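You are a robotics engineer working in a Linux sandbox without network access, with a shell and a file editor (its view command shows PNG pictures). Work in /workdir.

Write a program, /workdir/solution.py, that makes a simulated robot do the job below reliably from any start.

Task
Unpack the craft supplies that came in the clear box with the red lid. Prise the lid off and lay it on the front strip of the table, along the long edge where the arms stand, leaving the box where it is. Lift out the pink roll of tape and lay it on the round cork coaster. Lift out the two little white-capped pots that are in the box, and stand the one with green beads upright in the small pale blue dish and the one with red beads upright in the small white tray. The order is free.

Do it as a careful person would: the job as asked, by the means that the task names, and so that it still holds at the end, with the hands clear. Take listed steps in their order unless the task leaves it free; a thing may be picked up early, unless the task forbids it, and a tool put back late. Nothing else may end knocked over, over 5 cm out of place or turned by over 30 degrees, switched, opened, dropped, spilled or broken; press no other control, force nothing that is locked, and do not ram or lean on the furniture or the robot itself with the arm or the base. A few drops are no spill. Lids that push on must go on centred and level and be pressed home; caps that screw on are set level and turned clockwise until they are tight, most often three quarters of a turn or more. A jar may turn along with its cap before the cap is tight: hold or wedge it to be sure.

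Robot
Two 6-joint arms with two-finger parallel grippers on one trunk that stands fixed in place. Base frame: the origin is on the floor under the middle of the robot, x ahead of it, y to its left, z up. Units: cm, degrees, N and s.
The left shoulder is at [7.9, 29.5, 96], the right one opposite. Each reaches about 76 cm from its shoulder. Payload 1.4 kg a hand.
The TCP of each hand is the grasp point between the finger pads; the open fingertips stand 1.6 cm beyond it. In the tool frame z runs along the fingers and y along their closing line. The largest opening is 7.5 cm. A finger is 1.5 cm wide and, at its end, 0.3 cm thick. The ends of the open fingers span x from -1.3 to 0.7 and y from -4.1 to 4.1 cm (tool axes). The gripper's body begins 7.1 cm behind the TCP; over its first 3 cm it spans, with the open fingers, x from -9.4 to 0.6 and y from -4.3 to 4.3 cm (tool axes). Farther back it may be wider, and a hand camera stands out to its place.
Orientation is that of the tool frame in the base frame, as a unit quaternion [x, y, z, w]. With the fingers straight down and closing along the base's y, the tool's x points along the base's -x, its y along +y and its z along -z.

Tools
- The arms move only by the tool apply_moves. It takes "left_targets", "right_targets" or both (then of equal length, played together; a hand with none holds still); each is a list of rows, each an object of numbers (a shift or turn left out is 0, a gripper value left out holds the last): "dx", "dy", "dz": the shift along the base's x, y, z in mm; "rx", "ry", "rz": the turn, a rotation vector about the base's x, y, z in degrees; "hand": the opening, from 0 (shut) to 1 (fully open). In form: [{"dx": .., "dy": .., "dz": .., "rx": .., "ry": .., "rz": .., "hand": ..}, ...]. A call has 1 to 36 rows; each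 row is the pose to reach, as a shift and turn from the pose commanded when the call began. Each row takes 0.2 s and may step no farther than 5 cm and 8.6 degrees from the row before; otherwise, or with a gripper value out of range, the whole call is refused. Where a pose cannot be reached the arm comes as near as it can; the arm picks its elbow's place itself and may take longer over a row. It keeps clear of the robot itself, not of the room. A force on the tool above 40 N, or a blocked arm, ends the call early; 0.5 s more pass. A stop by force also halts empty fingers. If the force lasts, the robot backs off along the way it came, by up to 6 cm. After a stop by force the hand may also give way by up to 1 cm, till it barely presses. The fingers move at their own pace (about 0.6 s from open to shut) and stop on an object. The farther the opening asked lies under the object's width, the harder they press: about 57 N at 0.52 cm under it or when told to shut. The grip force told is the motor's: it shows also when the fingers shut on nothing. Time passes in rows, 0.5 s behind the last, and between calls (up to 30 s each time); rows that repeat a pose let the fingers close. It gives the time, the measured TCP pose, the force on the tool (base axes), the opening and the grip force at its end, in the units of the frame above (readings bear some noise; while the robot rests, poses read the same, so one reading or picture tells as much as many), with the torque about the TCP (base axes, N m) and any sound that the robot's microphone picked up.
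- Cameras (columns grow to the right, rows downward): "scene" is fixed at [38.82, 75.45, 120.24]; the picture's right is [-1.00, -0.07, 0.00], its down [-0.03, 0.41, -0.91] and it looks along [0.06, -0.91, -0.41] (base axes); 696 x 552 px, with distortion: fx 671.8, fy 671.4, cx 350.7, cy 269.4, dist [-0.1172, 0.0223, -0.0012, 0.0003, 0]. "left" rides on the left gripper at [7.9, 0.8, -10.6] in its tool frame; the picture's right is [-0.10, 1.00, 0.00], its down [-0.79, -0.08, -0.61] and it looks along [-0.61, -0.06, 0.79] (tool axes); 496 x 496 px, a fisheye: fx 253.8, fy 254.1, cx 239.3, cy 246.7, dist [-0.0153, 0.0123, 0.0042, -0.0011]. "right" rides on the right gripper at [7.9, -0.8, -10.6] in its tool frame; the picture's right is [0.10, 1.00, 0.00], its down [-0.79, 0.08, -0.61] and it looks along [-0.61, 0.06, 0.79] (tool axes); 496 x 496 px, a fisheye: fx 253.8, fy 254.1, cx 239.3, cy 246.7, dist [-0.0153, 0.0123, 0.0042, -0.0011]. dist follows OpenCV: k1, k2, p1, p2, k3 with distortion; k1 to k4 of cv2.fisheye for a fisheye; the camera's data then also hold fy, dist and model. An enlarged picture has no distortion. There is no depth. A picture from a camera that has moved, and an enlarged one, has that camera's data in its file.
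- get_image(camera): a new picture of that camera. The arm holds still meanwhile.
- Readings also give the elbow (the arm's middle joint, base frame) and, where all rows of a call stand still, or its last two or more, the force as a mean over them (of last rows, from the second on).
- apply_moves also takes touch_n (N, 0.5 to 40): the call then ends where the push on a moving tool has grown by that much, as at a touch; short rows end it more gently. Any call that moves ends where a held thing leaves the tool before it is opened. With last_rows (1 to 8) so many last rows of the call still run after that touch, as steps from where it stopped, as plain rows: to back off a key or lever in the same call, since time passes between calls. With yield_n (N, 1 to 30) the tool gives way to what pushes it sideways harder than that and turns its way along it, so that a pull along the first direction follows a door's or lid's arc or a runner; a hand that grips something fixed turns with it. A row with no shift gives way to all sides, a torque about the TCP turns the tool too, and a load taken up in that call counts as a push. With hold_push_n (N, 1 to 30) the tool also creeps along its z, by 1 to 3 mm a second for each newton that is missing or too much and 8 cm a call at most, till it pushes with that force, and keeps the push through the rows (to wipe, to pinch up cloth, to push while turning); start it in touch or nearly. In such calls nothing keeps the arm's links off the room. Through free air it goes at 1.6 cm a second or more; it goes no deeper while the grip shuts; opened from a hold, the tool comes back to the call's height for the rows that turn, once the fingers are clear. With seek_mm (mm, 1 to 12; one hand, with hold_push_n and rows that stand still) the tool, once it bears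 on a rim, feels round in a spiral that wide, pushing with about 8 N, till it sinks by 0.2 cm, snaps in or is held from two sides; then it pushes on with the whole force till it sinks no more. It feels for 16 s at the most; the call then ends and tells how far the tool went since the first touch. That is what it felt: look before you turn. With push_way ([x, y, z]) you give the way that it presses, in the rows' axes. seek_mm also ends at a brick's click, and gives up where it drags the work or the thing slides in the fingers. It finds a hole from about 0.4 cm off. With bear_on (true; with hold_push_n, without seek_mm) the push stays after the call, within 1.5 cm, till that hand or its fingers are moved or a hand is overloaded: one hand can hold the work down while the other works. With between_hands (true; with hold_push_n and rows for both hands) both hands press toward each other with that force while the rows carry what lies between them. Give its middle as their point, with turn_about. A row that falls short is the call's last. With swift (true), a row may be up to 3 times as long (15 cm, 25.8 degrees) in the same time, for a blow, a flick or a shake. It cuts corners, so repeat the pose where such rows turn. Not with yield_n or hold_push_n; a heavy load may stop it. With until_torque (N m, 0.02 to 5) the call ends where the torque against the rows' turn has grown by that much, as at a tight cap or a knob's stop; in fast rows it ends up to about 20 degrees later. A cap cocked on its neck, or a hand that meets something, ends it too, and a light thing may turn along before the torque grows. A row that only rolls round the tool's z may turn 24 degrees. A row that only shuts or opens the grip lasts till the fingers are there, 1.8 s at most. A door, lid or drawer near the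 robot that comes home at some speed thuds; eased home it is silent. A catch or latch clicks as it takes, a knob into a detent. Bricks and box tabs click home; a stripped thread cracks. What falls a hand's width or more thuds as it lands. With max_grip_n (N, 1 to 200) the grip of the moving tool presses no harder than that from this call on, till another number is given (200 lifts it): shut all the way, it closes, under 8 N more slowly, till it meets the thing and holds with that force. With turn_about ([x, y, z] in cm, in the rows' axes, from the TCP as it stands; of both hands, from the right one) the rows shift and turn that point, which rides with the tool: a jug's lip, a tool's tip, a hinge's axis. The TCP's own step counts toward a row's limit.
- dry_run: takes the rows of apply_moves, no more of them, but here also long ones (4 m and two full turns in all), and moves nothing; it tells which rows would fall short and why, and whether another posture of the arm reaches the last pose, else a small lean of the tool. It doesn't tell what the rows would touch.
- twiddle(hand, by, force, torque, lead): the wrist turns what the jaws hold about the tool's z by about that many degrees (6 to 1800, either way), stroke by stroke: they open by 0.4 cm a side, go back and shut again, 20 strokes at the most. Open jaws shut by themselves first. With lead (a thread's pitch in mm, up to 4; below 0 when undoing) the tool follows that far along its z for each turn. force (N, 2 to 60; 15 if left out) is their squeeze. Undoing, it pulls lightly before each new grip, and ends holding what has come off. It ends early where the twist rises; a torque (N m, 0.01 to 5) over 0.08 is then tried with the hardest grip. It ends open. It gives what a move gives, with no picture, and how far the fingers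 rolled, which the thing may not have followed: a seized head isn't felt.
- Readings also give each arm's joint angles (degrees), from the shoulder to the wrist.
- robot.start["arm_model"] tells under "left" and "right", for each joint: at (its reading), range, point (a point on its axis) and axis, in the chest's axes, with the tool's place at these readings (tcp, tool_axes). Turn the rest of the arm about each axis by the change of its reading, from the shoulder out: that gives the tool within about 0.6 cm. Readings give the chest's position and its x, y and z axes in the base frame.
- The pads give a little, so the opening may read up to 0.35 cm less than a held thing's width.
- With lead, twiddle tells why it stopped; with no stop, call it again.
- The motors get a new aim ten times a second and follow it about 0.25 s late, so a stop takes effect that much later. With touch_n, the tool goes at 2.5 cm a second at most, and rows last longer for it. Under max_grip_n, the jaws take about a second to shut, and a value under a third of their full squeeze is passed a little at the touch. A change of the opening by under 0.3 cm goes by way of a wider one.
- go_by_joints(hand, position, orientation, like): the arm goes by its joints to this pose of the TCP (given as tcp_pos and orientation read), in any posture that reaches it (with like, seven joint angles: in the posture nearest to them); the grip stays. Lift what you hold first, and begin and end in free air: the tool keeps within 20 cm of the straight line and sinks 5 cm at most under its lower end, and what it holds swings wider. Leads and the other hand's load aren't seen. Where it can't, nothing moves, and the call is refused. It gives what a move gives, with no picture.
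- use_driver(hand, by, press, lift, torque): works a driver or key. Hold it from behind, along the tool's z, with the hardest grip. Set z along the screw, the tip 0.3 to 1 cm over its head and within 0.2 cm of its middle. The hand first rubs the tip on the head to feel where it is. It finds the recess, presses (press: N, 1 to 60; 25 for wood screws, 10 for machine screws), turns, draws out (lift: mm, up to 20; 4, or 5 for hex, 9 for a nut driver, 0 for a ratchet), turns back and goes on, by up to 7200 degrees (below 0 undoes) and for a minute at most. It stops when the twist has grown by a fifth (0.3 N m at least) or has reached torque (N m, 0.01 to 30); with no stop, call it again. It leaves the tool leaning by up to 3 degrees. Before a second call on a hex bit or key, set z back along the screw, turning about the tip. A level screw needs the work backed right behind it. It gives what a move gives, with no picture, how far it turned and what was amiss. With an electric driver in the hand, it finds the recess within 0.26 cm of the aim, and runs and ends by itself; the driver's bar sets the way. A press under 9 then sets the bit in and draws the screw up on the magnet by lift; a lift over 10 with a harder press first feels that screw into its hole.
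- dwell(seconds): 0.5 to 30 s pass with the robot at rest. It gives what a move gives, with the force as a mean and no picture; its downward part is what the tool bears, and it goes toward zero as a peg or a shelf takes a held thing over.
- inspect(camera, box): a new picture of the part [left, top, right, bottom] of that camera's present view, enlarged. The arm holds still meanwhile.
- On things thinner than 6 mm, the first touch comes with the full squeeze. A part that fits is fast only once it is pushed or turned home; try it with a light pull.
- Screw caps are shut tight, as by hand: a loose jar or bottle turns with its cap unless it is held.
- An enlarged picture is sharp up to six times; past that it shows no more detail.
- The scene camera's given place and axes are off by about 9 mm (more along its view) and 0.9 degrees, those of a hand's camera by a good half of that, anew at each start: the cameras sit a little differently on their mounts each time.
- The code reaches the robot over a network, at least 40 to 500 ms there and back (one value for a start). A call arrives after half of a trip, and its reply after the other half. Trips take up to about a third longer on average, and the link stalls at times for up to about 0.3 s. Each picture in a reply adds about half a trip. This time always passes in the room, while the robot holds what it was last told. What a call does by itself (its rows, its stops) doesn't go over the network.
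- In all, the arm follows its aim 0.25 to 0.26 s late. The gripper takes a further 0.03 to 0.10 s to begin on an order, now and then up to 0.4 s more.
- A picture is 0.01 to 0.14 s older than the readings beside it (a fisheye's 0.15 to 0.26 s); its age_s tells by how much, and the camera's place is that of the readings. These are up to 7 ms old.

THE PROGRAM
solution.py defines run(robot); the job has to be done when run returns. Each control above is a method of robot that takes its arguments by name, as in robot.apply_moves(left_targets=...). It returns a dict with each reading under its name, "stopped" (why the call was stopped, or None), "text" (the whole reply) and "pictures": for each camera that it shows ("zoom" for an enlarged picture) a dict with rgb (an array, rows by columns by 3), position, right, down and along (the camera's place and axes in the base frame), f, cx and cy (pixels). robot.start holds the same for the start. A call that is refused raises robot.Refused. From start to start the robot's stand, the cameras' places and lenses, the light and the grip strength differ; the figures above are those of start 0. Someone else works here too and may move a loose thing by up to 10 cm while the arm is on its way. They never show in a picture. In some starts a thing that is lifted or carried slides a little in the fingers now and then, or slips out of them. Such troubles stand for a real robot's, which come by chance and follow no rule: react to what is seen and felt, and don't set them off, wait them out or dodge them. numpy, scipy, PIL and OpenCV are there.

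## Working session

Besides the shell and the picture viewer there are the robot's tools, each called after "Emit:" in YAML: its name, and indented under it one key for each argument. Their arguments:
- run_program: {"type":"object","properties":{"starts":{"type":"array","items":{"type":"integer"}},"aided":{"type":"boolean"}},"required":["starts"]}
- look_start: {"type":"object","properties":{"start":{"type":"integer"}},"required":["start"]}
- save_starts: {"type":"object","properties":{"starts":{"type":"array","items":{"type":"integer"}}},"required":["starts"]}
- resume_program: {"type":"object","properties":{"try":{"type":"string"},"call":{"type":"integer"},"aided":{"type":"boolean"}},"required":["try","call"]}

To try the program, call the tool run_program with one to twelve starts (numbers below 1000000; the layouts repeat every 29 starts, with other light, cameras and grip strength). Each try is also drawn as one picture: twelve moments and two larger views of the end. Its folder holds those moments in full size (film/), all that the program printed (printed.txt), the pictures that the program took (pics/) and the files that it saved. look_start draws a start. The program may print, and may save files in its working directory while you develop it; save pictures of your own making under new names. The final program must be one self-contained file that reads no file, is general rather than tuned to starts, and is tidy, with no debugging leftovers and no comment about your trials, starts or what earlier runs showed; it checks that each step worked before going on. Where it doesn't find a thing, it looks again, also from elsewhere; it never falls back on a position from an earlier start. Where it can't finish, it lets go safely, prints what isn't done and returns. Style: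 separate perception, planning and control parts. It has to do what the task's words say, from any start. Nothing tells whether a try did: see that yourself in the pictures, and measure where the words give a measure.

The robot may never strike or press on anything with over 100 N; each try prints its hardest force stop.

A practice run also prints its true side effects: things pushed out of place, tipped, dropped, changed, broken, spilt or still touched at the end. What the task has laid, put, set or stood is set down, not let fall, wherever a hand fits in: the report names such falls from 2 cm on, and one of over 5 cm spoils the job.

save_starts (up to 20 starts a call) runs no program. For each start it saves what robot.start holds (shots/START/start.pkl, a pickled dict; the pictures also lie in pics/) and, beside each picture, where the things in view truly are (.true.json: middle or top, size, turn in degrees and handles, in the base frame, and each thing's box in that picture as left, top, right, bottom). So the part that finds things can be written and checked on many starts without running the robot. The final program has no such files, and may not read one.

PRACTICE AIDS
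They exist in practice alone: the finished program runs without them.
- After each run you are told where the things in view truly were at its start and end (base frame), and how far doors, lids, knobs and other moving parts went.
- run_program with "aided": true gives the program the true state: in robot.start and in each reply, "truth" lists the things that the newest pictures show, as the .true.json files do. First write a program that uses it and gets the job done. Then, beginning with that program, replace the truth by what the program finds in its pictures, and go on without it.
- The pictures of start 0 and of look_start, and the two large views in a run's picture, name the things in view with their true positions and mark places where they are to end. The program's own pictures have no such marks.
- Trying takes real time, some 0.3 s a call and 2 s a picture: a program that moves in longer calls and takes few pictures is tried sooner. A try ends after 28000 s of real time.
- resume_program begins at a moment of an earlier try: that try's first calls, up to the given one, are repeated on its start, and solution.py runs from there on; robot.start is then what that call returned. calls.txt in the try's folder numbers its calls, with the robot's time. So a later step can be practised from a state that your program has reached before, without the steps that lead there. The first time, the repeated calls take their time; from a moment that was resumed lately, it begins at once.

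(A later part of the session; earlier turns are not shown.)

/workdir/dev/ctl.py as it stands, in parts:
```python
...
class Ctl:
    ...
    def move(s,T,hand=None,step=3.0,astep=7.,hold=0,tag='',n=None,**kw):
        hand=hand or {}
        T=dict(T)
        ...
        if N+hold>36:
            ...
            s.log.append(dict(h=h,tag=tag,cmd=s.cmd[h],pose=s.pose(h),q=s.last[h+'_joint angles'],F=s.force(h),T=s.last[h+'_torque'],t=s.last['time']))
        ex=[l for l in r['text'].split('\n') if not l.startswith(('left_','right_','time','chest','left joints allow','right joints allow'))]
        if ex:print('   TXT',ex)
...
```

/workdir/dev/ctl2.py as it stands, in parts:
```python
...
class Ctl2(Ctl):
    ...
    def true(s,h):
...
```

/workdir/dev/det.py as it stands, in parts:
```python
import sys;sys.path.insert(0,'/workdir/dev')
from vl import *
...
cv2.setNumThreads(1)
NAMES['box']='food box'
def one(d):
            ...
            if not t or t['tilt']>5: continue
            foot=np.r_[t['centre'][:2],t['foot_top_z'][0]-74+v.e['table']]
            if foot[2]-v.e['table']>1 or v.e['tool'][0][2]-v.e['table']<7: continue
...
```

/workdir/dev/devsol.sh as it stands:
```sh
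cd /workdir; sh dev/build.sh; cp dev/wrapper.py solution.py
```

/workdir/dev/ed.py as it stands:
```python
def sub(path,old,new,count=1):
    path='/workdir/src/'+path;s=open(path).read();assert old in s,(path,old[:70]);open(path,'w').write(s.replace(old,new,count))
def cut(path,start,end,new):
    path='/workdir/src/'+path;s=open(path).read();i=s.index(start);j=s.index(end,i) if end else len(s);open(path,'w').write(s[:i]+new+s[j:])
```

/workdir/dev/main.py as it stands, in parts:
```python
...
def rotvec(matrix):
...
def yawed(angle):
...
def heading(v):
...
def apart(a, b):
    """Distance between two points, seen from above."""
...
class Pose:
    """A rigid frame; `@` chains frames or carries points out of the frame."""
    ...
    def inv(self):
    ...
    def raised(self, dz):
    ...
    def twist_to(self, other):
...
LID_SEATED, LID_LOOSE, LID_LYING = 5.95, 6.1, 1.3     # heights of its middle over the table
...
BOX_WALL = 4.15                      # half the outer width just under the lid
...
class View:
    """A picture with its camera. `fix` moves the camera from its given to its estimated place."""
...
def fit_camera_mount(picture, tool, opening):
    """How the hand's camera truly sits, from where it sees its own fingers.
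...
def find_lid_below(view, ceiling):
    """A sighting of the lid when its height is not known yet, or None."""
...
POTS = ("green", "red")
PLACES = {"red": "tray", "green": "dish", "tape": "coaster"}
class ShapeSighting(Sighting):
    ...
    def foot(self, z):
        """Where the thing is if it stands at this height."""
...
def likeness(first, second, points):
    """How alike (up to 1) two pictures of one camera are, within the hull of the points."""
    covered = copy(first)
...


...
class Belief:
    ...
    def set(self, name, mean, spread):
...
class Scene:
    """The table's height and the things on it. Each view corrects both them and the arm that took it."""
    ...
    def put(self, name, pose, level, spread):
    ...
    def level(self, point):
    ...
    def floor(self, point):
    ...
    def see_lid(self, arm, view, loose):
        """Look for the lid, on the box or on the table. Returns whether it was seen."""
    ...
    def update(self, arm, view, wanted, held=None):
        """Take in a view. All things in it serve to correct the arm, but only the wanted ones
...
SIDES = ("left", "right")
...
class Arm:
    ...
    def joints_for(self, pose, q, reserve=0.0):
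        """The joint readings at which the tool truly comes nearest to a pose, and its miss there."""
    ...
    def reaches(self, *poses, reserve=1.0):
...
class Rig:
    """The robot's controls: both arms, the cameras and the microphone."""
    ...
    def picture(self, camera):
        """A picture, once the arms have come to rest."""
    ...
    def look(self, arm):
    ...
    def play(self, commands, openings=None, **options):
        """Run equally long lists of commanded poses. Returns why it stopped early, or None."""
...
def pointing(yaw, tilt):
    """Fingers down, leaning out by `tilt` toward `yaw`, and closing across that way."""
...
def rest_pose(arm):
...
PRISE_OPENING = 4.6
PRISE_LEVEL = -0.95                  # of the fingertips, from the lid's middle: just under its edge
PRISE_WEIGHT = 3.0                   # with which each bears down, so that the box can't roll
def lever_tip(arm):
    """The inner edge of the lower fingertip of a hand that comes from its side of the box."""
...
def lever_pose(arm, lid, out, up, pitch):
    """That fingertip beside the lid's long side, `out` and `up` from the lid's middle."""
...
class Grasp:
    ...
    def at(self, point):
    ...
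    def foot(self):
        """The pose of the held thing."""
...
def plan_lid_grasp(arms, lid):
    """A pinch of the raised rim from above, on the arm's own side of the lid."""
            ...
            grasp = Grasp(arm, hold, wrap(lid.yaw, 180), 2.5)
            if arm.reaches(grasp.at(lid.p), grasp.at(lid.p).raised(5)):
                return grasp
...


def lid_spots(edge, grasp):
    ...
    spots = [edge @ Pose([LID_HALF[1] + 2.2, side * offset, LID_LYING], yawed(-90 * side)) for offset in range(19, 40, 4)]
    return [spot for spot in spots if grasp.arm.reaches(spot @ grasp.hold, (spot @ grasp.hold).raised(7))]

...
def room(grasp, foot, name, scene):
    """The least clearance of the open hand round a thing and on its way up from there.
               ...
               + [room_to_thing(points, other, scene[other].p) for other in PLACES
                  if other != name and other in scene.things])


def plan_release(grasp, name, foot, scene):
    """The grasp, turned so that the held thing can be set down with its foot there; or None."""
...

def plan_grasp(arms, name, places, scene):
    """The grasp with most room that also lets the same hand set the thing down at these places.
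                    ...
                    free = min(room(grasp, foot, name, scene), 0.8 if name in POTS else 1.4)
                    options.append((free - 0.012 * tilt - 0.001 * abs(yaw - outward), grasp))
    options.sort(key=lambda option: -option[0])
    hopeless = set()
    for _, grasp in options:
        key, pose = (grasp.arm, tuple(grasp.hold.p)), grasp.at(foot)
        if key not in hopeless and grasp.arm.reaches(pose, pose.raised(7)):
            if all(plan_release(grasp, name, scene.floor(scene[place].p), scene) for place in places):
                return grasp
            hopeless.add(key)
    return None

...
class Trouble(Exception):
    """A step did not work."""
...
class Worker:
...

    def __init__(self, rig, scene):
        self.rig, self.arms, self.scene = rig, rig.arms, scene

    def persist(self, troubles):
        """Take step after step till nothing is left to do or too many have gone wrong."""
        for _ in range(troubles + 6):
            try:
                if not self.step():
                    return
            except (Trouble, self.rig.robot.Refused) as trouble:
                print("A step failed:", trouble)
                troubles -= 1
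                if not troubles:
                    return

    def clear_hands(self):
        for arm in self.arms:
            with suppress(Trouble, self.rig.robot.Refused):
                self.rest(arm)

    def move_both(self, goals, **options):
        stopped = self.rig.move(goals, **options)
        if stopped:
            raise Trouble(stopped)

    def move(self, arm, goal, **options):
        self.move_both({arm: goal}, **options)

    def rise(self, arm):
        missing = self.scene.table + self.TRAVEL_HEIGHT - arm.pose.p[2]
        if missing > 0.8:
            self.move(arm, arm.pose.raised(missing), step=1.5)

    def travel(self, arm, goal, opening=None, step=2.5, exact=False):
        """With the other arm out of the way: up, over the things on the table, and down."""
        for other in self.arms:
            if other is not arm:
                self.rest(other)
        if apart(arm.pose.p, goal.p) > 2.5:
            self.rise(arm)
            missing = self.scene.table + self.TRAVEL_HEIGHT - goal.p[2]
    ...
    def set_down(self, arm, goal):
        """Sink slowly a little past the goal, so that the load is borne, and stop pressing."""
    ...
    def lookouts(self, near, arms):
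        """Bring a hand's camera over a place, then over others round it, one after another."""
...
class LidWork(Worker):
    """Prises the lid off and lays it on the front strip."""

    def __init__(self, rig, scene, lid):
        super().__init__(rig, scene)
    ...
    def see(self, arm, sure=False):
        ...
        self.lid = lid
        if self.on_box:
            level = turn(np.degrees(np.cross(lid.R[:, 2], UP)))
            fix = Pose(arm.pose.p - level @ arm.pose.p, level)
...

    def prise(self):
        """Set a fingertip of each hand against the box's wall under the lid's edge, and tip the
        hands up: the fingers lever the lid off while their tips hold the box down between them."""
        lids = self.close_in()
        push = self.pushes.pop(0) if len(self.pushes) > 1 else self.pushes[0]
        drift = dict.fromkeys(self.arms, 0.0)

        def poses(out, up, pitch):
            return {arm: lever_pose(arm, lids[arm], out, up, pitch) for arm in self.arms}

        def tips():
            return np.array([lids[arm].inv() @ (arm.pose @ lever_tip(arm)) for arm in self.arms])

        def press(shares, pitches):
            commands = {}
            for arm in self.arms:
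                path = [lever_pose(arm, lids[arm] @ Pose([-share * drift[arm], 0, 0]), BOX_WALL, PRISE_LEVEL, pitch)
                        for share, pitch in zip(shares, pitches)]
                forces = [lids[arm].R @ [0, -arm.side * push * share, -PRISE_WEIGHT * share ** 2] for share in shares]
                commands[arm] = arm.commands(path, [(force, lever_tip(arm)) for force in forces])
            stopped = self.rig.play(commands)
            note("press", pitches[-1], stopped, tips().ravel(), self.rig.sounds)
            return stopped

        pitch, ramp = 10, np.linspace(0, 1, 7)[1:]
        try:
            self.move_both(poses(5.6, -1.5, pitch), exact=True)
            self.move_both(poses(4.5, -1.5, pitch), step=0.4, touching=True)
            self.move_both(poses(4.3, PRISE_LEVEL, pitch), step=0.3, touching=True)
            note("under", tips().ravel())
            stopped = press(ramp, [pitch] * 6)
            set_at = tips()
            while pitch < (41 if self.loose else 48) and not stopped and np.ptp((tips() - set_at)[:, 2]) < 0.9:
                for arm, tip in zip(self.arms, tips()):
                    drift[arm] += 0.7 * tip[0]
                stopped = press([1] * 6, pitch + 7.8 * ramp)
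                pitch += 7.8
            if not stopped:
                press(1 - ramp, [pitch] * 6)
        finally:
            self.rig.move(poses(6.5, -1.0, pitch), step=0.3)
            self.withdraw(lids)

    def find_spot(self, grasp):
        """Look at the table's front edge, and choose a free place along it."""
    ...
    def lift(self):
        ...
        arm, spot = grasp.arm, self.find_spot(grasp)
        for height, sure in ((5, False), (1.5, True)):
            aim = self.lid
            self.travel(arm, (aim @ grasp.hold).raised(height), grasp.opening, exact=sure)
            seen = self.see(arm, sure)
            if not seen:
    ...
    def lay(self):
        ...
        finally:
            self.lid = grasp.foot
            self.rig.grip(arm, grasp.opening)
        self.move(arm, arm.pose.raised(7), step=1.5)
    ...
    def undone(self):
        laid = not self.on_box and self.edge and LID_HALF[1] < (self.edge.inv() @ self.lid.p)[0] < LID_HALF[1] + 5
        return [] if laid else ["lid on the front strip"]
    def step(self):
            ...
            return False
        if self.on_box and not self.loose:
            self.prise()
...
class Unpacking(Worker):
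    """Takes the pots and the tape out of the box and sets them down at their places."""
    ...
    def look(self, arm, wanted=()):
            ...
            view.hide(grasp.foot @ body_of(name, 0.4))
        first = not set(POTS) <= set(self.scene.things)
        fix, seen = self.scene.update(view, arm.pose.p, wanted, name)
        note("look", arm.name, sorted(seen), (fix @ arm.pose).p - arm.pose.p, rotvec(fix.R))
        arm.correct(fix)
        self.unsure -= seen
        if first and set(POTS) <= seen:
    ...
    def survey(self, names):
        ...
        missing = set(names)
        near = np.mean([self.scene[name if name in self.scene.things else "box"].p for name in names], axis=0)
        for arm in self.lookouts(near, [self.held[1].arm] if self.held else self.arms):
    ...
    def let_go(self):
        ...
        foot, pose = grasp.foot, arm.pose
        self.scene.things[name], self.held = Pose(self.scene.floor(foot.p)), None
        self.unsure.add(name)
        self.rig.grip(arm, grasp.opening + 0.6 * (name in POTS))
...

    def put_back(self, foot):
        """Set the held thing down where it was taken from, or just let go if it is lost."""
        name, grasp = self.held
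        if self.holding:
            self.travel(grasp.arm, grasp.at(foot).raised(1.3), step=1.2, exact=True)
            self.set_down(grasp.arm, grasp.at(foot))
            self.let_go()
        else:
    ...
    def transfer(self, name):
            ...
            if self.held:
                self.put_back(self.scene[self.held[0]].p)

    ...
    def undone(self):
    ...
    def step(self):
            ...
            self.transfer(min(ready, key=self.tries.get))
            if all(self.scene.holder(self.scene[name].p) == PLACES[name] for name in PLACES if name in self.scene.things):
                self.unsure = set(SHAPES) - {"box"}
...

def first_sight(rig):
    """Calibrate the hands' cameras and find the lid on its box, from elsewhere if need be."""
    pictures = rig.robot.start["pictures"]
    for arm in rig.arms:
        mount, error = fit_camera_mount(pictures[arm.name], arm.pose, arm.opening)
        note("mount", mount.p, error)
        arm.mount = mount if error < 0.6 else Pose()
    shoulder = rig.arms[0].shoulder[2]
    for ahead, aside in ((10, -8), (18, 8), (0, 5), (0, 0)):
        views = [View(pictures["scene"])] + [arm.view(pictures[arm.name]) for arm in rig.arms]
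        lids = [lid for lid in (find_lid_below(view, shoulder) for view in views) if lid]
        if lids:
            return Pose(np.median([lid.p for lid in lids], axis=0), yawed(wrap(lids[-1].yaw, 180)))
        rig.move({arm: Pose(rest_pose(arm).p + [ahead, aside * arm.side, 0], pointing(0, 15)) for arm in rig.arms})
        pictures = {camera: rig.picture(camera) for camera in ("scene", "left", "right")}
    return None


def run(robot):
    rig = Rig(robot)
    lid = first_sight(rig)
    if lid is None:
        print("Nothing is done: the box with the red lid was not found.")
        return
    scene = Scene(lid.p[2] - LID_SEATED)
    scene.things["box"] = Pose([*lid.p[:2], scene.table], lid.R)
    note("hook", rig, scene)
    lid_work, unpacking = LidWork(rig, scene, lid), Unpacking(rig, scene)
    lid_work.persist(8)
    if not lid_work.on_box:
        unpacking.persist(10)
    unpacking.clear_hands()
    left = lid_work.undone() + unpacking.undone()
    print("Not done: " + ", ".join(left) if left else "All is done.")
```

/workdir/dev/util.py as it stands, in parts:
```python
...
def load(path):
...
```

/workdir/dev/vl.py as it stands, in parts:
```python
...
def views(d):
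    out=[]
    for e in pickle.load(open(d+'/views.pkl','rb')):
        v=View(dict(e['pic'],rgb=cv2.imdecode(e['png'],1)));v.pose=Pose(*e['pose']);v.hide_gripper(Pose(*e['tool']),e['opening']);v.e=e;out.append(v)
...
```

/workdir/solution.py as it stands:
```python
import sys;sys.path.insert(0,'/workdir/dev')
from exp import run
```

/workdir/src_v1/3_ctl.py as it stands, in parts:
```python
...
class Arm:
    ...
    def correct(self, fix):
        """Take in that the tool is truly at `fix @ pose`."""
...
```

```bash
cd /workdir && cat > /tmp/e2.py <<'EOF'
import sys;sys.path.insert(0,'/workdir/dev')
from ed import *
sub('4_plan.py','''                  if other != name and other in scene.things])''','''                  if other != name and other in scene])''')
sub('4_plan.py','''            if arm.reaches(grasp.at(lid.p), grasp.at(lid.p).raised(5)):''','''            if arm.reaches(grasp.at(lid.p), grasp.at(lid.p).raised(3)):''')
sub('4_plan.py','''(spot @ grasp.hold).raised(7))]''','''(spot @ grasp.hold).raised(3))]''')
cut('4_plan.py','def plan_release(','def plan_grasp(','''def plan_release(grasp, name, foot, scene, reserves=(1.0, 0.5, 0.0)):
    """The grasp, turned so that the held thing can be set down with its foot there; or None."""
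    outward = heading(foot - grasp.arm.shoulder)
    for reserve in reserves:
        for yaw in sorted(outward + np.arange(-90, 91, 10), key=lambda yaw: abs(yaw - 0.8 * outward)):
            turned = replace(grasp, yaw=yaw)
            if (room(turned, foot, name, scene) > 0.8 + 0.5 * reserve
                    and grasp.arm.reaches(turned.at(foot), turned.at(foot).raised(2), reserve=reserve)):
                return turned
    return None


''')
sub('4_plan.py','''                    options.append((free - 0.012 * tilt - 0.001 * abs(yaw - outward), grasp))
    options.sort(key=lambda option: -option[0])
    hopeless = set()
    for _, grasp in options:
        key, pose = (grasp.arm, tuple(grasp.hold.p)), grasp.at(foot)
        if key not in hopeless and grasp.arm.reaches(pose, pose.raised(7)):
            if all(plan_release(grasp, name, scene.floor(scene[place].p), scene) for place in places):
                return grasp
            hopeless.add(key)
    return None''','''                    if free > 0.3:
                        options.append((free - 0.012 * tilt - 0.001 * abs(yaw - outward), grasp))
    options.sort(key=lambda option: -option[0])
    for reserve in (1.0, 0.4):
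        hopeless = set()
        for _, grasp in options:
            key, pose = (grasp.arm, tuple(grasp.hold.p)), grasp.at(foot)
            if key not in hopeless and grasp.arm.reaches(pose, pose.raised(4), reserve=reserve):
                if all(plan_release(grasp, name, scene.floor(scene[place].p), scene, [reserve]) for place in places):
                    return grasp
                hopeless.add(key)
    return None''')

J='5_job.py'
sub(J,'''                print("A step failed:", trouble)
                troubles -= 1
''','''                print("A step failed:", trouble)
                for arm in self.arms:
                    with suppress(Trouble, self.rig.robot.Refused):
                        self.rise(arm)
                troubles -= 1
''')
sub(J,'''        if apart(arm.pose.p, goal.p) > 2.5:
            self.rise(arm)''','''        if apart(arm.pose.p, goal.p) > 2.5 or np.linalg.norm(arm.pose.twist_to(goal)[3:]) > 15:
            self.rise(arm)''')
cut(J,'    def __init__(self, rig, scene, lid):','    def prise(self):','''    def __init__(self, rig, scene):
        super().__init__(rig, scene)
        self.edge = None
        self.pushes = [22, 25, 28, 28]

    @property
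    def lid(self):
        return self.scene["lid"]

    @property
    def loose(self):
        """The lid pops as it comes loose, and snaps if it is pressed home again."""
        return [sound for sound in self.rig.sounds if sound in ("pop", "snap")][-1:] == ["pop"]

    def see(self, arm):
        """A view in which the lid was found, or None."""
        view = self.rig.look(arm)
        seen = self.scene.see_lid(arm, view, self.loose)
        note("look", arm.name, ["lid"] * seen)
        return view if seen else None

    def search(self):
        for arm in self.lookouts(self.lid.p, self.arms):
            view = self.see(arm)
            if view:
                return view
        raise Trouble("the lid is nowhere to be seen")

    def levers(self, out, up, pitch):
        return {arm: lever_pose(arm, self.lid, out, up, pitch) for arm in self.arms}

    def close_in(self):
        """Bring both hands beside the lid by stages, fingers toward it, and look at each stage."""
        for arm in self.arms:
            self.rise(arm)
        for out, up in ((10, 8), (8, 3.2), (6.5, 1.2)):
            aim, above = self.lid, self.levers(10, 8, 45)
            self.move_both(self.levers(out, up, 10), opening=PRISE_OPENING)
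            seen = [self.see(arm) for arm in self.arms]
            if up < 8 and not (all(seen) and apart(self.lid.p, aim.p) < 2.5):
                self.move_both(above)
                self.search()
                raise Trouble("the lid was not where it was expected")

''')
cut(J,'        lids = self.close_in()','    def find_spot(','''        self.close_in()
        lid, push = self.lid, self.pushes.pop(0) if len(self.pushes) > 1 else self.pushes[0]
        drift = dict.fromkeys(self.arms, 0.0)

        def tips():
            return np.array([lid.inv() @ (arm.pose @ lever_tip(arm)) for arm in self.arms])

        def press(shares, pitches):
            commands = {}
            for arm in self.arms:
                path = [lever_pose(arm, lid @ Pose([-share * drift[arm], 0, 0]), BOX_WALL, PRISE_LEVEL, pitch)
                        for share, pitch in zip(shares, pitches)]
                forces = [lid.R @ [0, -arm.side * push * share, -PRISE_WEIGHT * share ** 2] for share in shares]
                commands[arm] = arm.commands(path, [(force, lever_tip(arm)) for force in forces])
            stopped = self.rig.play(commands)
            note("press", pitches[-1], stopped, tips().ravel(), self.rig.sounds)
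            return stopped

        pitch, ramp = 10, np.linspace(0, 1, 7)[1:]
        try:
            self.move_both(self.levers(5.6, -1.5, pitch), exact=True)
            self.move_both(self.levers(4.5, -1.5, pitch), step=0.4, touching=True)
            self.move_both(self.levers(4.3, PRISE_LEVEL, pitch), step=0.3, touching=True)
            note("under", tips().ravel())
            stopped = press(ramp, [pitch] * 6)
            set_at = tips()
            while pitch < (41 if self.loose else 48) and not stopped and np.ptp((tips() - set_at)[:, 2]) < 0.9:
                for arm, tip in zip(self.arms, tips()):
                    drift[arm] += 0.7 * tip[0]
                stopped = press([1] * 6, pitch + 7.8 * ramp)
                pitch += 7.8
            if not stopped:
                press(1 - ramp, [pitch] * 6)
        finally:
            self.rig.move(self.levers(6.5, -1.0, pitch), step=0.3)
            self.move_both(self.levers(10, 8, 45))

''')
sub(J,'''        for height, sure in ((5, False), (1.5, True)):
            aim = self.lid
            self.travel(arm, (aim @ grasp.hold).raised(height), grasp.opening, exact=sure)
            seen = self.see(arm, sure)''','''        for height in (5, 1.5):
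            aim = self.lid
            self.travel(arm, (aim @ grasp.hold).raised(height), grasp.opening, exact=height < 2)
            seen = self.see(arm)''')
sub(J,'            if self.on_box:\n                self.move(arm, (self.lid','            if self.scene.lid_on_box:\n                self.move(arm, (self.lid')
sub(J,'            self.lid = grasp.foot\n','            self.scene.put("lid", grasp.foot, LID_LYING, [1, 1, 5])\n')
sub(J,'laid = not self.on_box and','laid = not self.scene.lid_on_box and')
sub(J,'if self.on_box and not self.loose:','if self.scene.lid_on_box and not self.loose:')
sub(J,'''        first = not set(POTS) <= set(self.scene.things)
        fix, seen = self.scene.update(view, arm.pose.p, wanted, name)
        note("look", arm.name, sorted(seen), (fix @ arm.pose).p - arm.pose.p, rotvec(fix.R))
        arm.correct(fix)
''','''        first = not all(pot in self.scene for pot in POTS)
        seen = self.scene.update(arm, view, wanted, name)
        note("look", arm.name, sorted(seen))
''')
sub(J,'name if name in self.scene.things else "box"','name if name in self.scene else "box"')
sub(J,'''        self.scene.things[name], self.held = Pose(self.scene.floor(foot.p)), None
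''','''        self.scene.put(name, foot, self.scene.level(foot.p), [0.5, 0.5, 0])
        self.held = None
''')
sub(J,'for name in PLACES if name in self.scene.things)','for name in PLACES if name in self.scene)')
sub(J,'''    def put_back(self, foot):
        """Set the held thing down where it was taken from, or just let go if it is lost."""
        name, grasp = self.held
        if self.holding:
            self.travel(grasp.arm, grasp.at(foot).raised(1.3), step=1.2, exact=True)
            self.set_down(grasp.arm, grasp.at(foot))
''','''    def put_back(self):
        """Set the held thing down where it was taken from, or just let go if it is lost."""
        name, grasp = self.held
        if self.holding:
            self.travel(grasp.arm, grasp.at(self.scene[name].p).raised(7.3))
            self.look(grasp.arm)
            for height in (7.3, 1.3):
                self.move(grasp.arm, grasp.at(self.scene[name].p).raised(height), step=1, exact=True)
            self.set_down(grasp.arm, grasp.at(self.scene[name].p))
''')
sub(J,'self.put_back(self.scene[self.held[0]].p)','self.put_back()')
cut(J,'def first_sight(rig):',None,'''def first_sight(rig):
    """Calibrate the hands' cameras and find the lid on its box, from elsewhere if need be.
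    Returns the scene, or None."""
    pictures = rig.robot.start["pictures"]
    for arm in rig.arms:
        mount, error = fit_camera_mount(pictures[arm.name], arm.reading, arm.opening)
        note("mount", mount.p, error)
        arm.mount = mount if error < 0.6 else Pose()
    shoulder = rig.arms[0].shoulder[2]
    for ahead, aside in ((10, -8), (18, 8), (0, 5), (0, 0)):
        views = [View(pictures["scene"])] + [arm.view(pictures[arm.name]) for arm in rig.arms]
        lids = [lid.pose for lid in (find_lid_below(view, shoulder) for view in views) if lid]
        if lids:
            scene = Scene(rig.belief, Pose(np.median([lid.p for lid in lids], axis=0), lids[-1].R))
            for arm in rig.arms:
                scene.see_lid(arm, arm.view(pictures[arm.name]), loose=False)
            return scene
        rig.move({arm: Pose(rest_pose(arm).p + [ahead, aside * arm.side, 0], pointing(0, 15)) for arm in rig.arms})
        pictures = {camera: rig.picture(camera) for camera in ("scene", *SIDES)}
    return None


def run(robot):
    rig = Rig(robot)
    scene = first_sight(rig)
    if scene is None:
        print("Nothing is done: the box with the red lid was not found.")
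        return
    note("hook", rig, scene)
    lid_work, unpacking = LidWork(rig, scene), Unpacking(rig, scene)
    lid_work.persist(8)
    if not scene.lid_on_box:
        unpacking.persist(10)
    unpacking.clear_hands()
    left = lid_work.undone() + unpacking.undone()
    print("Not done: " + ", ".join(left) if left else "All is done.")
''')
EOF
python /tmp/e2.py && cat > dev/aided.py <<'EOF'
import main,pickle,traceback,time
from main import *
np.set_printoptions(precision=2,suppress=True,linewidth=200)
NAMES=dict(green='pot of green drills',red='pot of red drills',tape='roll of washi tape',dish='small glazed dish',tray='white drill tray',coaster='round cork coaster',box='food box',lid='lid')
SHORT={v:k for k,v in NAMES.items()}
def f1(a):return '['+' '.join('%.1f'%x for x in np.ravel(a))+']'
class Log:
    def __init__(s,robot):
        s.truth={t['name']:t for t in robot.start.get('truth') or []};s.log=[];s.moves=[];s.lines=[];s.t=0;s.chi=[];s.told=dict(s.truth);s.scene=None
    def hook(s,rig,scene):
        take=rig.take;s.rig,s.scene=rig,scene;s.note('start',scene['lid'].p,'table',scene.table,s.chi);s.chi=[]
        def take2(r):
            s.t=r.get('time',s.t)
            for t in r.get('truth') or []:
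                n=t['name'];o=s.told.setdefault(n,t)
                if n in SHORT and (np.linalg.norm(np.subtract(o['centre'],t['centre']))>.45 or abs(o['tilt']-t['tilt'])>4) and (t['foot_top_z'][0]<74.8 or t['tilt']>8):
                    s.note('   TRUE',SHORT[n],t['centre'],'%d'%t['yaw'],t['tilt']);s.told[n]=t
                s.truth[n]=t
            ex=[l for l in r['text'].split('\n') if l and not l.startswith(('left_','right_','time','chest','left joints allow','right joints allow','heard: pop','stops so far','stopped'))]
            if (ex and not r.get('pictures')) or r['stopped']:s.note('TXT',r['stopped'],ex)
            return take(r)
        def look2(arm):
            pic=rig.picture(arm.name);v=arm.view(pic);s.before=arm.pose;s.arm=arm
            s.log.append(dict(cam=arm.name,png=cv2.imencode('.png',pic['rgb'])[1],pic={k:x for k,x in pic.items() if k!='rgb'},pose=(v.pose.p,v.pose.R),tool=(arm.pose.p,arm.pose.R),read=(arm.reading.p,arm.reading.R),opening=arm.opening,truth=dict(s.truth),table=scene.table,box=(scene['box'].p,scene['box'].R),things={n:(scene[n].p,scene[n].R) for n in scene.levels},line=len(s.lines),belief=pickle.dumps((rig.belief,scene.levels))))
            return v
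        move=rig.move
        def move2(goals,**o):
            r=move(goals,**o)
            for arm,g in goals.items():
                d=arm.pose.p-g.p;e=rotvec(arm.pose.R@g.R.T)
                line=('MOVE',arm.name[0],'goal',f1(g.p),'off',d,e.round(0),'cmd-read',f1(arm.commanded.p-arm.reading.p),'q',arm.q.round(0),'sag',f1(arm.sag),r or '')
                s.moves.append('%3.0fs '%s.t+' '.join(map(str,line)))
                if np.linalg.norm(d)>1.8 or np.linalg.norm(e)>12: s.note(*line)
            return r
        rig.take=take2;rig.look=look2;rig.move=move2
    def note(s,*a):
        if a[0]=='hook': return s.hook(*a[1:])
        if a[0]=='chi': s.chi.append('%s%.0f%s'%(a[1][:2],a[2],'/%.0f'%a[3] if a[2]>15 else ''));return
        if a[0]=='look':
            s.log[-1]['after']=(s.arm.pose.p,s.arm.pose.R)
            err=[s.scene[n].p[:2]-s.truth[NAMES[n]]['centre'][:2] for n in a[2] if NAMES[n] in s.truth]
            a=('look',a[1][0],' '.join(s.chi),'fix',f1(s.before.twist_to(s.arm.pose)),'err',f1(np.mean(err,0)) if err else '','+-%.1f'%np.abs(err-np.mean(err,0)).max() if err else '','z%.1f'%(s.scene.table-74));s.chi=[]
        if a[0]=='over': s.pair=a[1:]
        if a[0] in('over','set','cling') and s.truth and getattr(s,'pair',None):
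            t,p=(s.truth[NAMES[n]] for n in s.pair);a+=('| true',np.subtract(t['centre'],p['centre'])[:2],t['foot_top_z'][0],t['tilt'])
        s.lines.append('%3.0fs v%d '%(s.t,len(s.log)-1)+' '.join('%.2f'%x if isinstance(x,float) else str(x) for x in a))
    def dump(s):
        pickle.dump(s.log,open('views.pkl','wb'));open('moves.txt','w').write('\n'.join(s.moves)+'\n');open('notes.txt','w').write('\n'.join(s.lines)+'\n')
def run(robot,job=None):
    L=Log(robot);main.note=L.note
    def pr(*a):L.note('PRINT',*a);print(*a)
    main.print=pr
    try:(job or main.run)(robot)
    except Exception:pr(traceback.format_exc()[-600:])
    L.dump()
EOF
sh dev/devsol.sh && cat > dev/t2.py <<'EOF'
from det import *
main.note=lambda *a:None
class R:pass
def one(k):
    r=R();r.start=pickle.load(open('/workdir/shots/%d/start.pkl'%k,'rb'));t0=time.time();rig=Rig(r);sc=first_sight(rig)
    t=[t for t in json.load(open('/workdir/shots/%d/pics/000_scene.true.json'%k)) if t['name']=='lid'][0] if False else None
    out='%d %s %.1f %.1fs'%(k,f1(sc['lid'].p),sc['lid'].yaw,time.time()-t0)+' '+' '.join(f1(a.reading.twist_to(a.pose)) for a in rig.arms)
    if k<6:
        b=sc['box'].p;g=plan_lid_grasp(rig.arms,sc['lid']);out+='\n   lid %s %.0f'%(g.arm.name,np.degrees(np.arccos(-g.hold.R[2,2])))
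        for n,d in dict(tape=(-4.5,0),green=(.2,0),red=(4.8,0),coaster=(12,-12),dish=(14.2,.2),tray=(16,11.5)).items():sc.put(n,Pose(b+[*d,0],yawed(-96)),.4*(n in PLACES),[1,1,1])
        for n in PLACES:
            t0=time.time();g=plan_grasp(rig.arms,n,['dish','tray'] if n=='red' else [PLACES[n]],sc) or plan_grasp(rig.arms,n,[PLACES[n]],sc)
            f=sc.floor(sc[PLACES[n]].p);g2=plan_release(g,n,f,sc)
            out+='\n   %s %s yaw %.0f tilt %.0f room %.1f q %s | yaw %.0f room %.1f q %s %.1fs'%(n,g.arm.name,g.yaw,np.degrees(np.arccos(-g.hold.R[2,2])),room(g,sc[n].p,n,sc),g.arm.joints_for(g.at(sc[n].p),g.arm.q)[0].round(),g2.yaw,room(g2,f,n,sc),g.arm.joints_for(g2.at(f),g.arm.q)[0].round(),time.time()-t0)
            sc.put(n,Pose(f),sc.level(f),[1,1,1])
    return out
from multiprocessing import Pool
for o in Pool(2).map(one,range(12),1):print(o)
EOF
python dev/t2.py
```

```text
0 [46.3 6.6 79.5] -2.5 0.9s [0.2 0.2 -0.1 1.1 -2.0 0.7] [-0.2 -0.3 0.1 -1.8 -1.0 0.4]
   lid left 0
   red left yaw -3 tilt 25 room 0.9 q [29. 50. 80. 29. 99. 24.] | yaw -12 room 6.1 q [12. 68. 47. 42. 88. -1.] 0.8s
   green left yaw -3 tilt 25 room 1.0 q [ 32.  42.  94.  23. 100.  26.] | yaw -23 room 2.5 q [23. 76. 29. 51. 88. -1.] 1.6s
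   tape right yaw 87 tilt 25 room 0.8 q [ 41.  58.  69.  34.  70. -43.] | yaw 15 room 6.6 q [24. 69. 49. 37. 92.  8.] 2.0s
1 [36.1 -3.0 78.7] -0.7 1.0s [-0.2 0.2 0.4 2.4 -0.1 -1.7] [0.2 -0.2 -0.2 -1.1 2.9 0.3]
   lid right 0
   red left yaw -16 tilt 15 room 0.8 q [43. 52. 78. 36. 95. 28.] | yaw -15 room 6.6 q [24. 58. 65. 41. 90. 11.] 0.6s
   green left yaw -46 tilt 15 room 0.8 q [47. 45. 91. 28. 88.  3.] | yaw -27 room 2.9 q [36. 73. 37. 55. 90. 11.] 0.4s
   tape right yaw 89 tilt 15 room 1.4 q [ 45.  36. 112.  18.  80. -43.] | yaw 20 room 6.6 q [18. 45. 94. 23. 90. -2.] 0.9s
2 [45.1 1.7 79.1] -2.3 0.8s [-0.2 0.2 0.1 -0.7 0.8 -0.1] [0.3 -0.1 -0.1 -0.0 1.7 -1.1]
   lid left 0
   red left yaw -2 tilt 30 room 0.8 q [ 36.  51.  80.  23. 107.  30.] | yaw -17 room 6.1 q [17. 61. 62. 26. 91.  0.] 2.0s
   green left yaw -2 tilt 30 room 0.9 q [ 40.  44.  93.  18. 109.  34.] | yaw -18 room 2.2 q [29. 70. 43. 37. 97. 10.] 1.6s
   tape right yaw 88 tilt 15 room 1.4 q [ 42.  54.  76.  38.  80. -46.] | yaw 21 room 6.6 q [20. 71. 43. 50. 91. -2.] 0.9s
3 [41.3 -2.9 79.3] -1.2 1.0s [-0.0 0.3 -0.2 0.8 1.7 -1.0] [0.1 -0.2 0.4 0.3 0.7 0.9]
   lid right 0
   red left yaw -1 tilt 25 room 1.0 q [ 42.  53.  74.  32. 107.  39.] | yaw -23 room 6.4 q [23. 58. 64. 31. 91.  1.] 1.4s
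   green right yaw 59 tilt 20 room 1.0 q [ 37.  41.  97.  23.  83. -20.] | yaw 19 room 3.0 q [30. 70. 42. 48. 94. 11.] 0.9s
   tape right yaw 89 tilt 15 room 1.4 q [ 40.  44.  96.  29.  79. -47.] | yaw 18 room 6.8 q [16. 57. 71. 36. 90. -1.] 1.0s
4 [35.7 2.0 79.5] -1.2 1.1s [-0.2 0.0 0.2 2.4 -1.6 -0.2] [0.1 -0.0 -0.2 1.1 1.1 -0.6]
   lid left 0
   red left yaw -16 tilt 15 room 0.8 q [38. 44. 90. 32. 93. 22.] | yaw -20 room 6.6 q [19. 53. 74. 39. 87. -1.] 0.4s
   green left yaw -46 tilt 15 room 0.8 q [ 42.  37. 103.  25.  86.  -4.] | yaw -22 room 3.1 q [31. 61. 57. 47. 89.  9.] 0.3s
   tape right yaw 89 tilt 15 room 1.4 q [ 51.  42.  99.  27.  82. -38.] | yaw 16 room 6.8 q [24. 48. 86. 30. 94.  8.] 0.7s
5 [40.8 2.3 78.9] 0.2 1.3s [-0.1 -0.1 0.3 1.4 -1.8 -0.8] [0.1 0.0 -0.3 1.4 0.4 -0.1]
   lid left 0
   red left yaw 0 tilt 20 room 1.1 q [ 36.  50.  81.  34. 100.  35.] | yaw -18 room 6.3 q [17. 61. 60. 40. 88.  0.] 0.7s
   green left yaw -60 tilt 20 room 1.0 q [ 36.  42.  96.  25.  80. -21.] | yaw -19 room 3.0 q [29. 71. 40. 50. 91. 10.] 0.9s
   tape right yaw 90 tilt 15 room 1.5 q [ 45.  50.  85.  35.  81. -44.] | yaw 23 room 6.6 q [22. 61. 64. 41. 91. -1.] 0.7s
6 [46.8 6.5 78.7] 0.3 1.6s [0.4 -0.2 -0.3 -3.3 0.4 0.8] [-0.3 0.1 0.4 -0.7 -2.1 0.9]
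7 [36.5 -3.1 80.0] -0.7 1.5s [0.0 0.4 0.1 1.7 1.7 0.6] [0.0 -0.5 -0.0 -0.7 -0.4 0.3]
8 [46.2 2.2 79.5] -1.8 1.7s [-0.0 0.3 0.0 0.1 -0.2 0.8] [-0.1 -0.2 0.1 -0.2 -0.0 -0.6]
9 [40.6 -2.7 79.6] -0.6 1.1s [0.4 0.4 -0.1 1.4 -0.6 1.6] [-0.4 -0.4 0.1 0.4 2.0 0.5]
10 [36.1 2.1 79.3] 0.8 1.1s [-0.3 0.4 0.0 3.3 -0.7 -0.8] [0.2 -0.3 0.2 -0.8 0.3 -0.6]
11 [40.7 2.0 79.8] -0.5 1.1s [-0.2 0.8 0.0 2.4 1.8 -0.9] [0.2 -0.6 0.0 -2.0 1.3 0.3]
```

```bash
cd /workdir && wc -l src/* && cat src/1_base.py && cat dev/devsol.sh dev/final.sh dev/build.sh
```

```text
  141 src/1_base.py
  254 src/2_see.py
   60 src/2b_table.py
  155 src/2c_things.py
  194 src/2d_scene.py
  233 src/3_ctl.py
  162 src/4_plan.py
  456 src/5_job.py
 1655 total
"""Unpack the craft box: prise off its lid, then set out the two bead pots and the roll of tape.

The file has five parts: geometry, perception, control, planning and the job itself.
Lengths are in cm, angles in degrees and forces in N, all in the robot's base frame.
"""
import re
from contextlib import suppress
from copy import copy
from dataclasses import dataclass, replace

import cv2
import numpy as np
from scipy.ndimage import gaussian_filter1d
from scipy.optimize import least_squares, lsq_linear
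from scipy.spatial.transform import Rotation

# ======================================================================================
# Geometry, and the shapes of the gripper and of the things
# ======================================================================================

UP = np.array([0.0, 0.0, 1.0])


def unit(v):
    v = np.asarray(v, float)
    return v / (np.linalg.norm(v, axis=-1, keepdims=True) + 1e-12)


def turn(rotvec):
    return Rotation.from_rotvec(np.radians(rotvec)).as_matrix()


def rotvec(matrix):
    return np.degrees(Rotation.from_matrix(matrix).as_rotvec())


def frame_of(axes):
    """The rotation matrix nearest to three given axes."""
    return Rotation.from_matrix(np.array(axes, float).T).as_matrix()


def yawed(angle):
    return turn([0, 0, angle])


def heading(v):
    return float(np.degrees(np.arctan2(v[1], v[0])))


def wrap(angle, period=360):
    return (angle + period / 2) % period - period / 2


def apart(a, b):
    """Distance between two points, seen from above."""
    return float(np.hypot(a[0] - b[0], a[1] - b[1]))


class Pose:
    """A rigid frame; `@` chains frames or carries points out of the frame."""

    def __init__(self, p=(0, 0, 0), R=np.eye(3)):
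        self.p, self.R = np.array(p, float), R

    def __matmul__(self, other):
        if isinstance(other, Pose):
            return Pose(self.p + self.R @ other.p, self.R @ other.R)
        return np.asarray(other, float) @ self.R.T + self.p

    def inv(self):
        return Pose(-self.R.T @ self.p, self.R.T)

    def raised(self, dz):
        return Pose(self.p + dz * UP, self.R)

    def nudged(self, twist):
        """Shifted by the first three numbers, and turned about its own origin by the last three."""
        return Pose(self.p + twist[:3], turn(twist[3:]) @ self.R)

    def twist_to(self, other):
        return np.r_[other.p - self.p, rotvec(other.R @ self.R.T)]

    def toward(self, other, share):
        return self.nudged(share * self.twist_to(other))

    def steps_to(self, other, step, angle):
        needed = np.linalg.norm(self.twist_to(other).reshape(2, 3), axis=1) / [step, angle]
        return max(1, int(np.ceil(needed.max())))

    @property
    def yaw(self):
        return heading(self.R[:, 0])


def rounded_rect(half_x, half_y, radius, z, per_corner=8):
    """Anticlockwise points on the corners of a level rounded rectangle."""
    points = []
    for k, (sx, sy) in enumerate([(1, 1), (-1, 1), (-1, -1), (1, -1)]):
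        t = np.linspace(0, np.pi / 2, per_corner) + k * np.pi / 2
        points.append(np.c_[sx * (half_x - radius) + radius * np.cos(t),
                            sy * (half_y - radius) + radius * np.sin(t), np.full(per_corner, z)])
    return np.vstack(points)


def circle(radius, z, count=48):
    t = np.linspace(0, 2 * np.pi, count, endpoint=False)
    return np.c_[radius * np.cos(t), radius * np.sin(t), np.full(count, z)]


def along(corners, step):
    """Evenly spread points of a polyline, and its direction at each."""
    points, ways = [], []
    for a, b in zip(corners, corners[1:]):
        count = max(1, round(np.linalg.norm(b - a) / step))
        points.append(a + (b - a) * ((np.arange(count) + 0.5) / count)[:, None])
        ways.append(np.tile(unit(b - a), (count, 1)))
    return np.vstack(points), np.vstack(ways)


# The gripper, in its tool frame.
FULL_OPENING = 7.5
TIP = np.array([0.0, 0.0, 1.6])
FINGER_OUTLINE = np.array([          # as the hand's camera sees it; y counts from the pad
    [0.89, 2.06, -5], [0.89, 1.15, -2.8], [0.89, 0.63, -1.6], [0.89, 0.32, 0], [0.61, 0.27, 1.6],
    [0.61, 0, 1.6], [-0.47, 0, 1.6], [-1.85, 0, 0], [-3.11, 0, -2], [-4.45, 0, -4]])

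# The lid, about its middle, with x along it: its body and the two tabs at its ends.
LID_HALF = np.array([8.48, 4.9, 0.83])
LID_PARTS = [np.vstack([rounded_rect(8.48, 4.9, 2.95, -0.83), rounded_rect(8.48, 4.9, 2.95, 0.73),
                        rounded_rect(8.35, 4.77, 2.82, 0.83)])]
LID_PARTS += [np.array([[end * x, y, z] for x in (8.37, 8.62) for y in (-2.5, 2.5) for z in (-1.74, 0.38)])
              for end in (1, -1)]
LID_RIM, LID_RIM_WIDTH = 4.33, 1.15  # the middle of the raised rim along the long sides
LID_RECESS = 0.55                    # the floor inside that rim
LID_SEATED, LID_LOOSE, LID_LYING = 5.95, 6.1, 1.3     # heights of its middle over the table

# The box and the small things, with heights over what they stand on.
BOX_HEIGHT, BOX_FLOOR = 6.1, 0.4
BOX_WALL = 4.15                      # half the outer width just under the lid
POT_RADIUS, CAP_RADIUS, POT_HEIGHT, CAP_HEIGHT = 1.35, 1.55, 4.7, 0.9
TAPE_RADIUS, TAPE_HOLE, TAPE_HEIGHT = 2.2, 1.45, 1.5
cd /workdir; sh dev/build.sh; cp dev/wrapper.py solution.py
cd /workdir; cat src/[0-9]*.py | grep -v 'note(' > solution.py; python -c "import ast;ast.parse(open('/workdir/solution.py').read())" && wc -l solution.py
cd /workdir; cat src/[0-9]*.py > dev/main.py
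```

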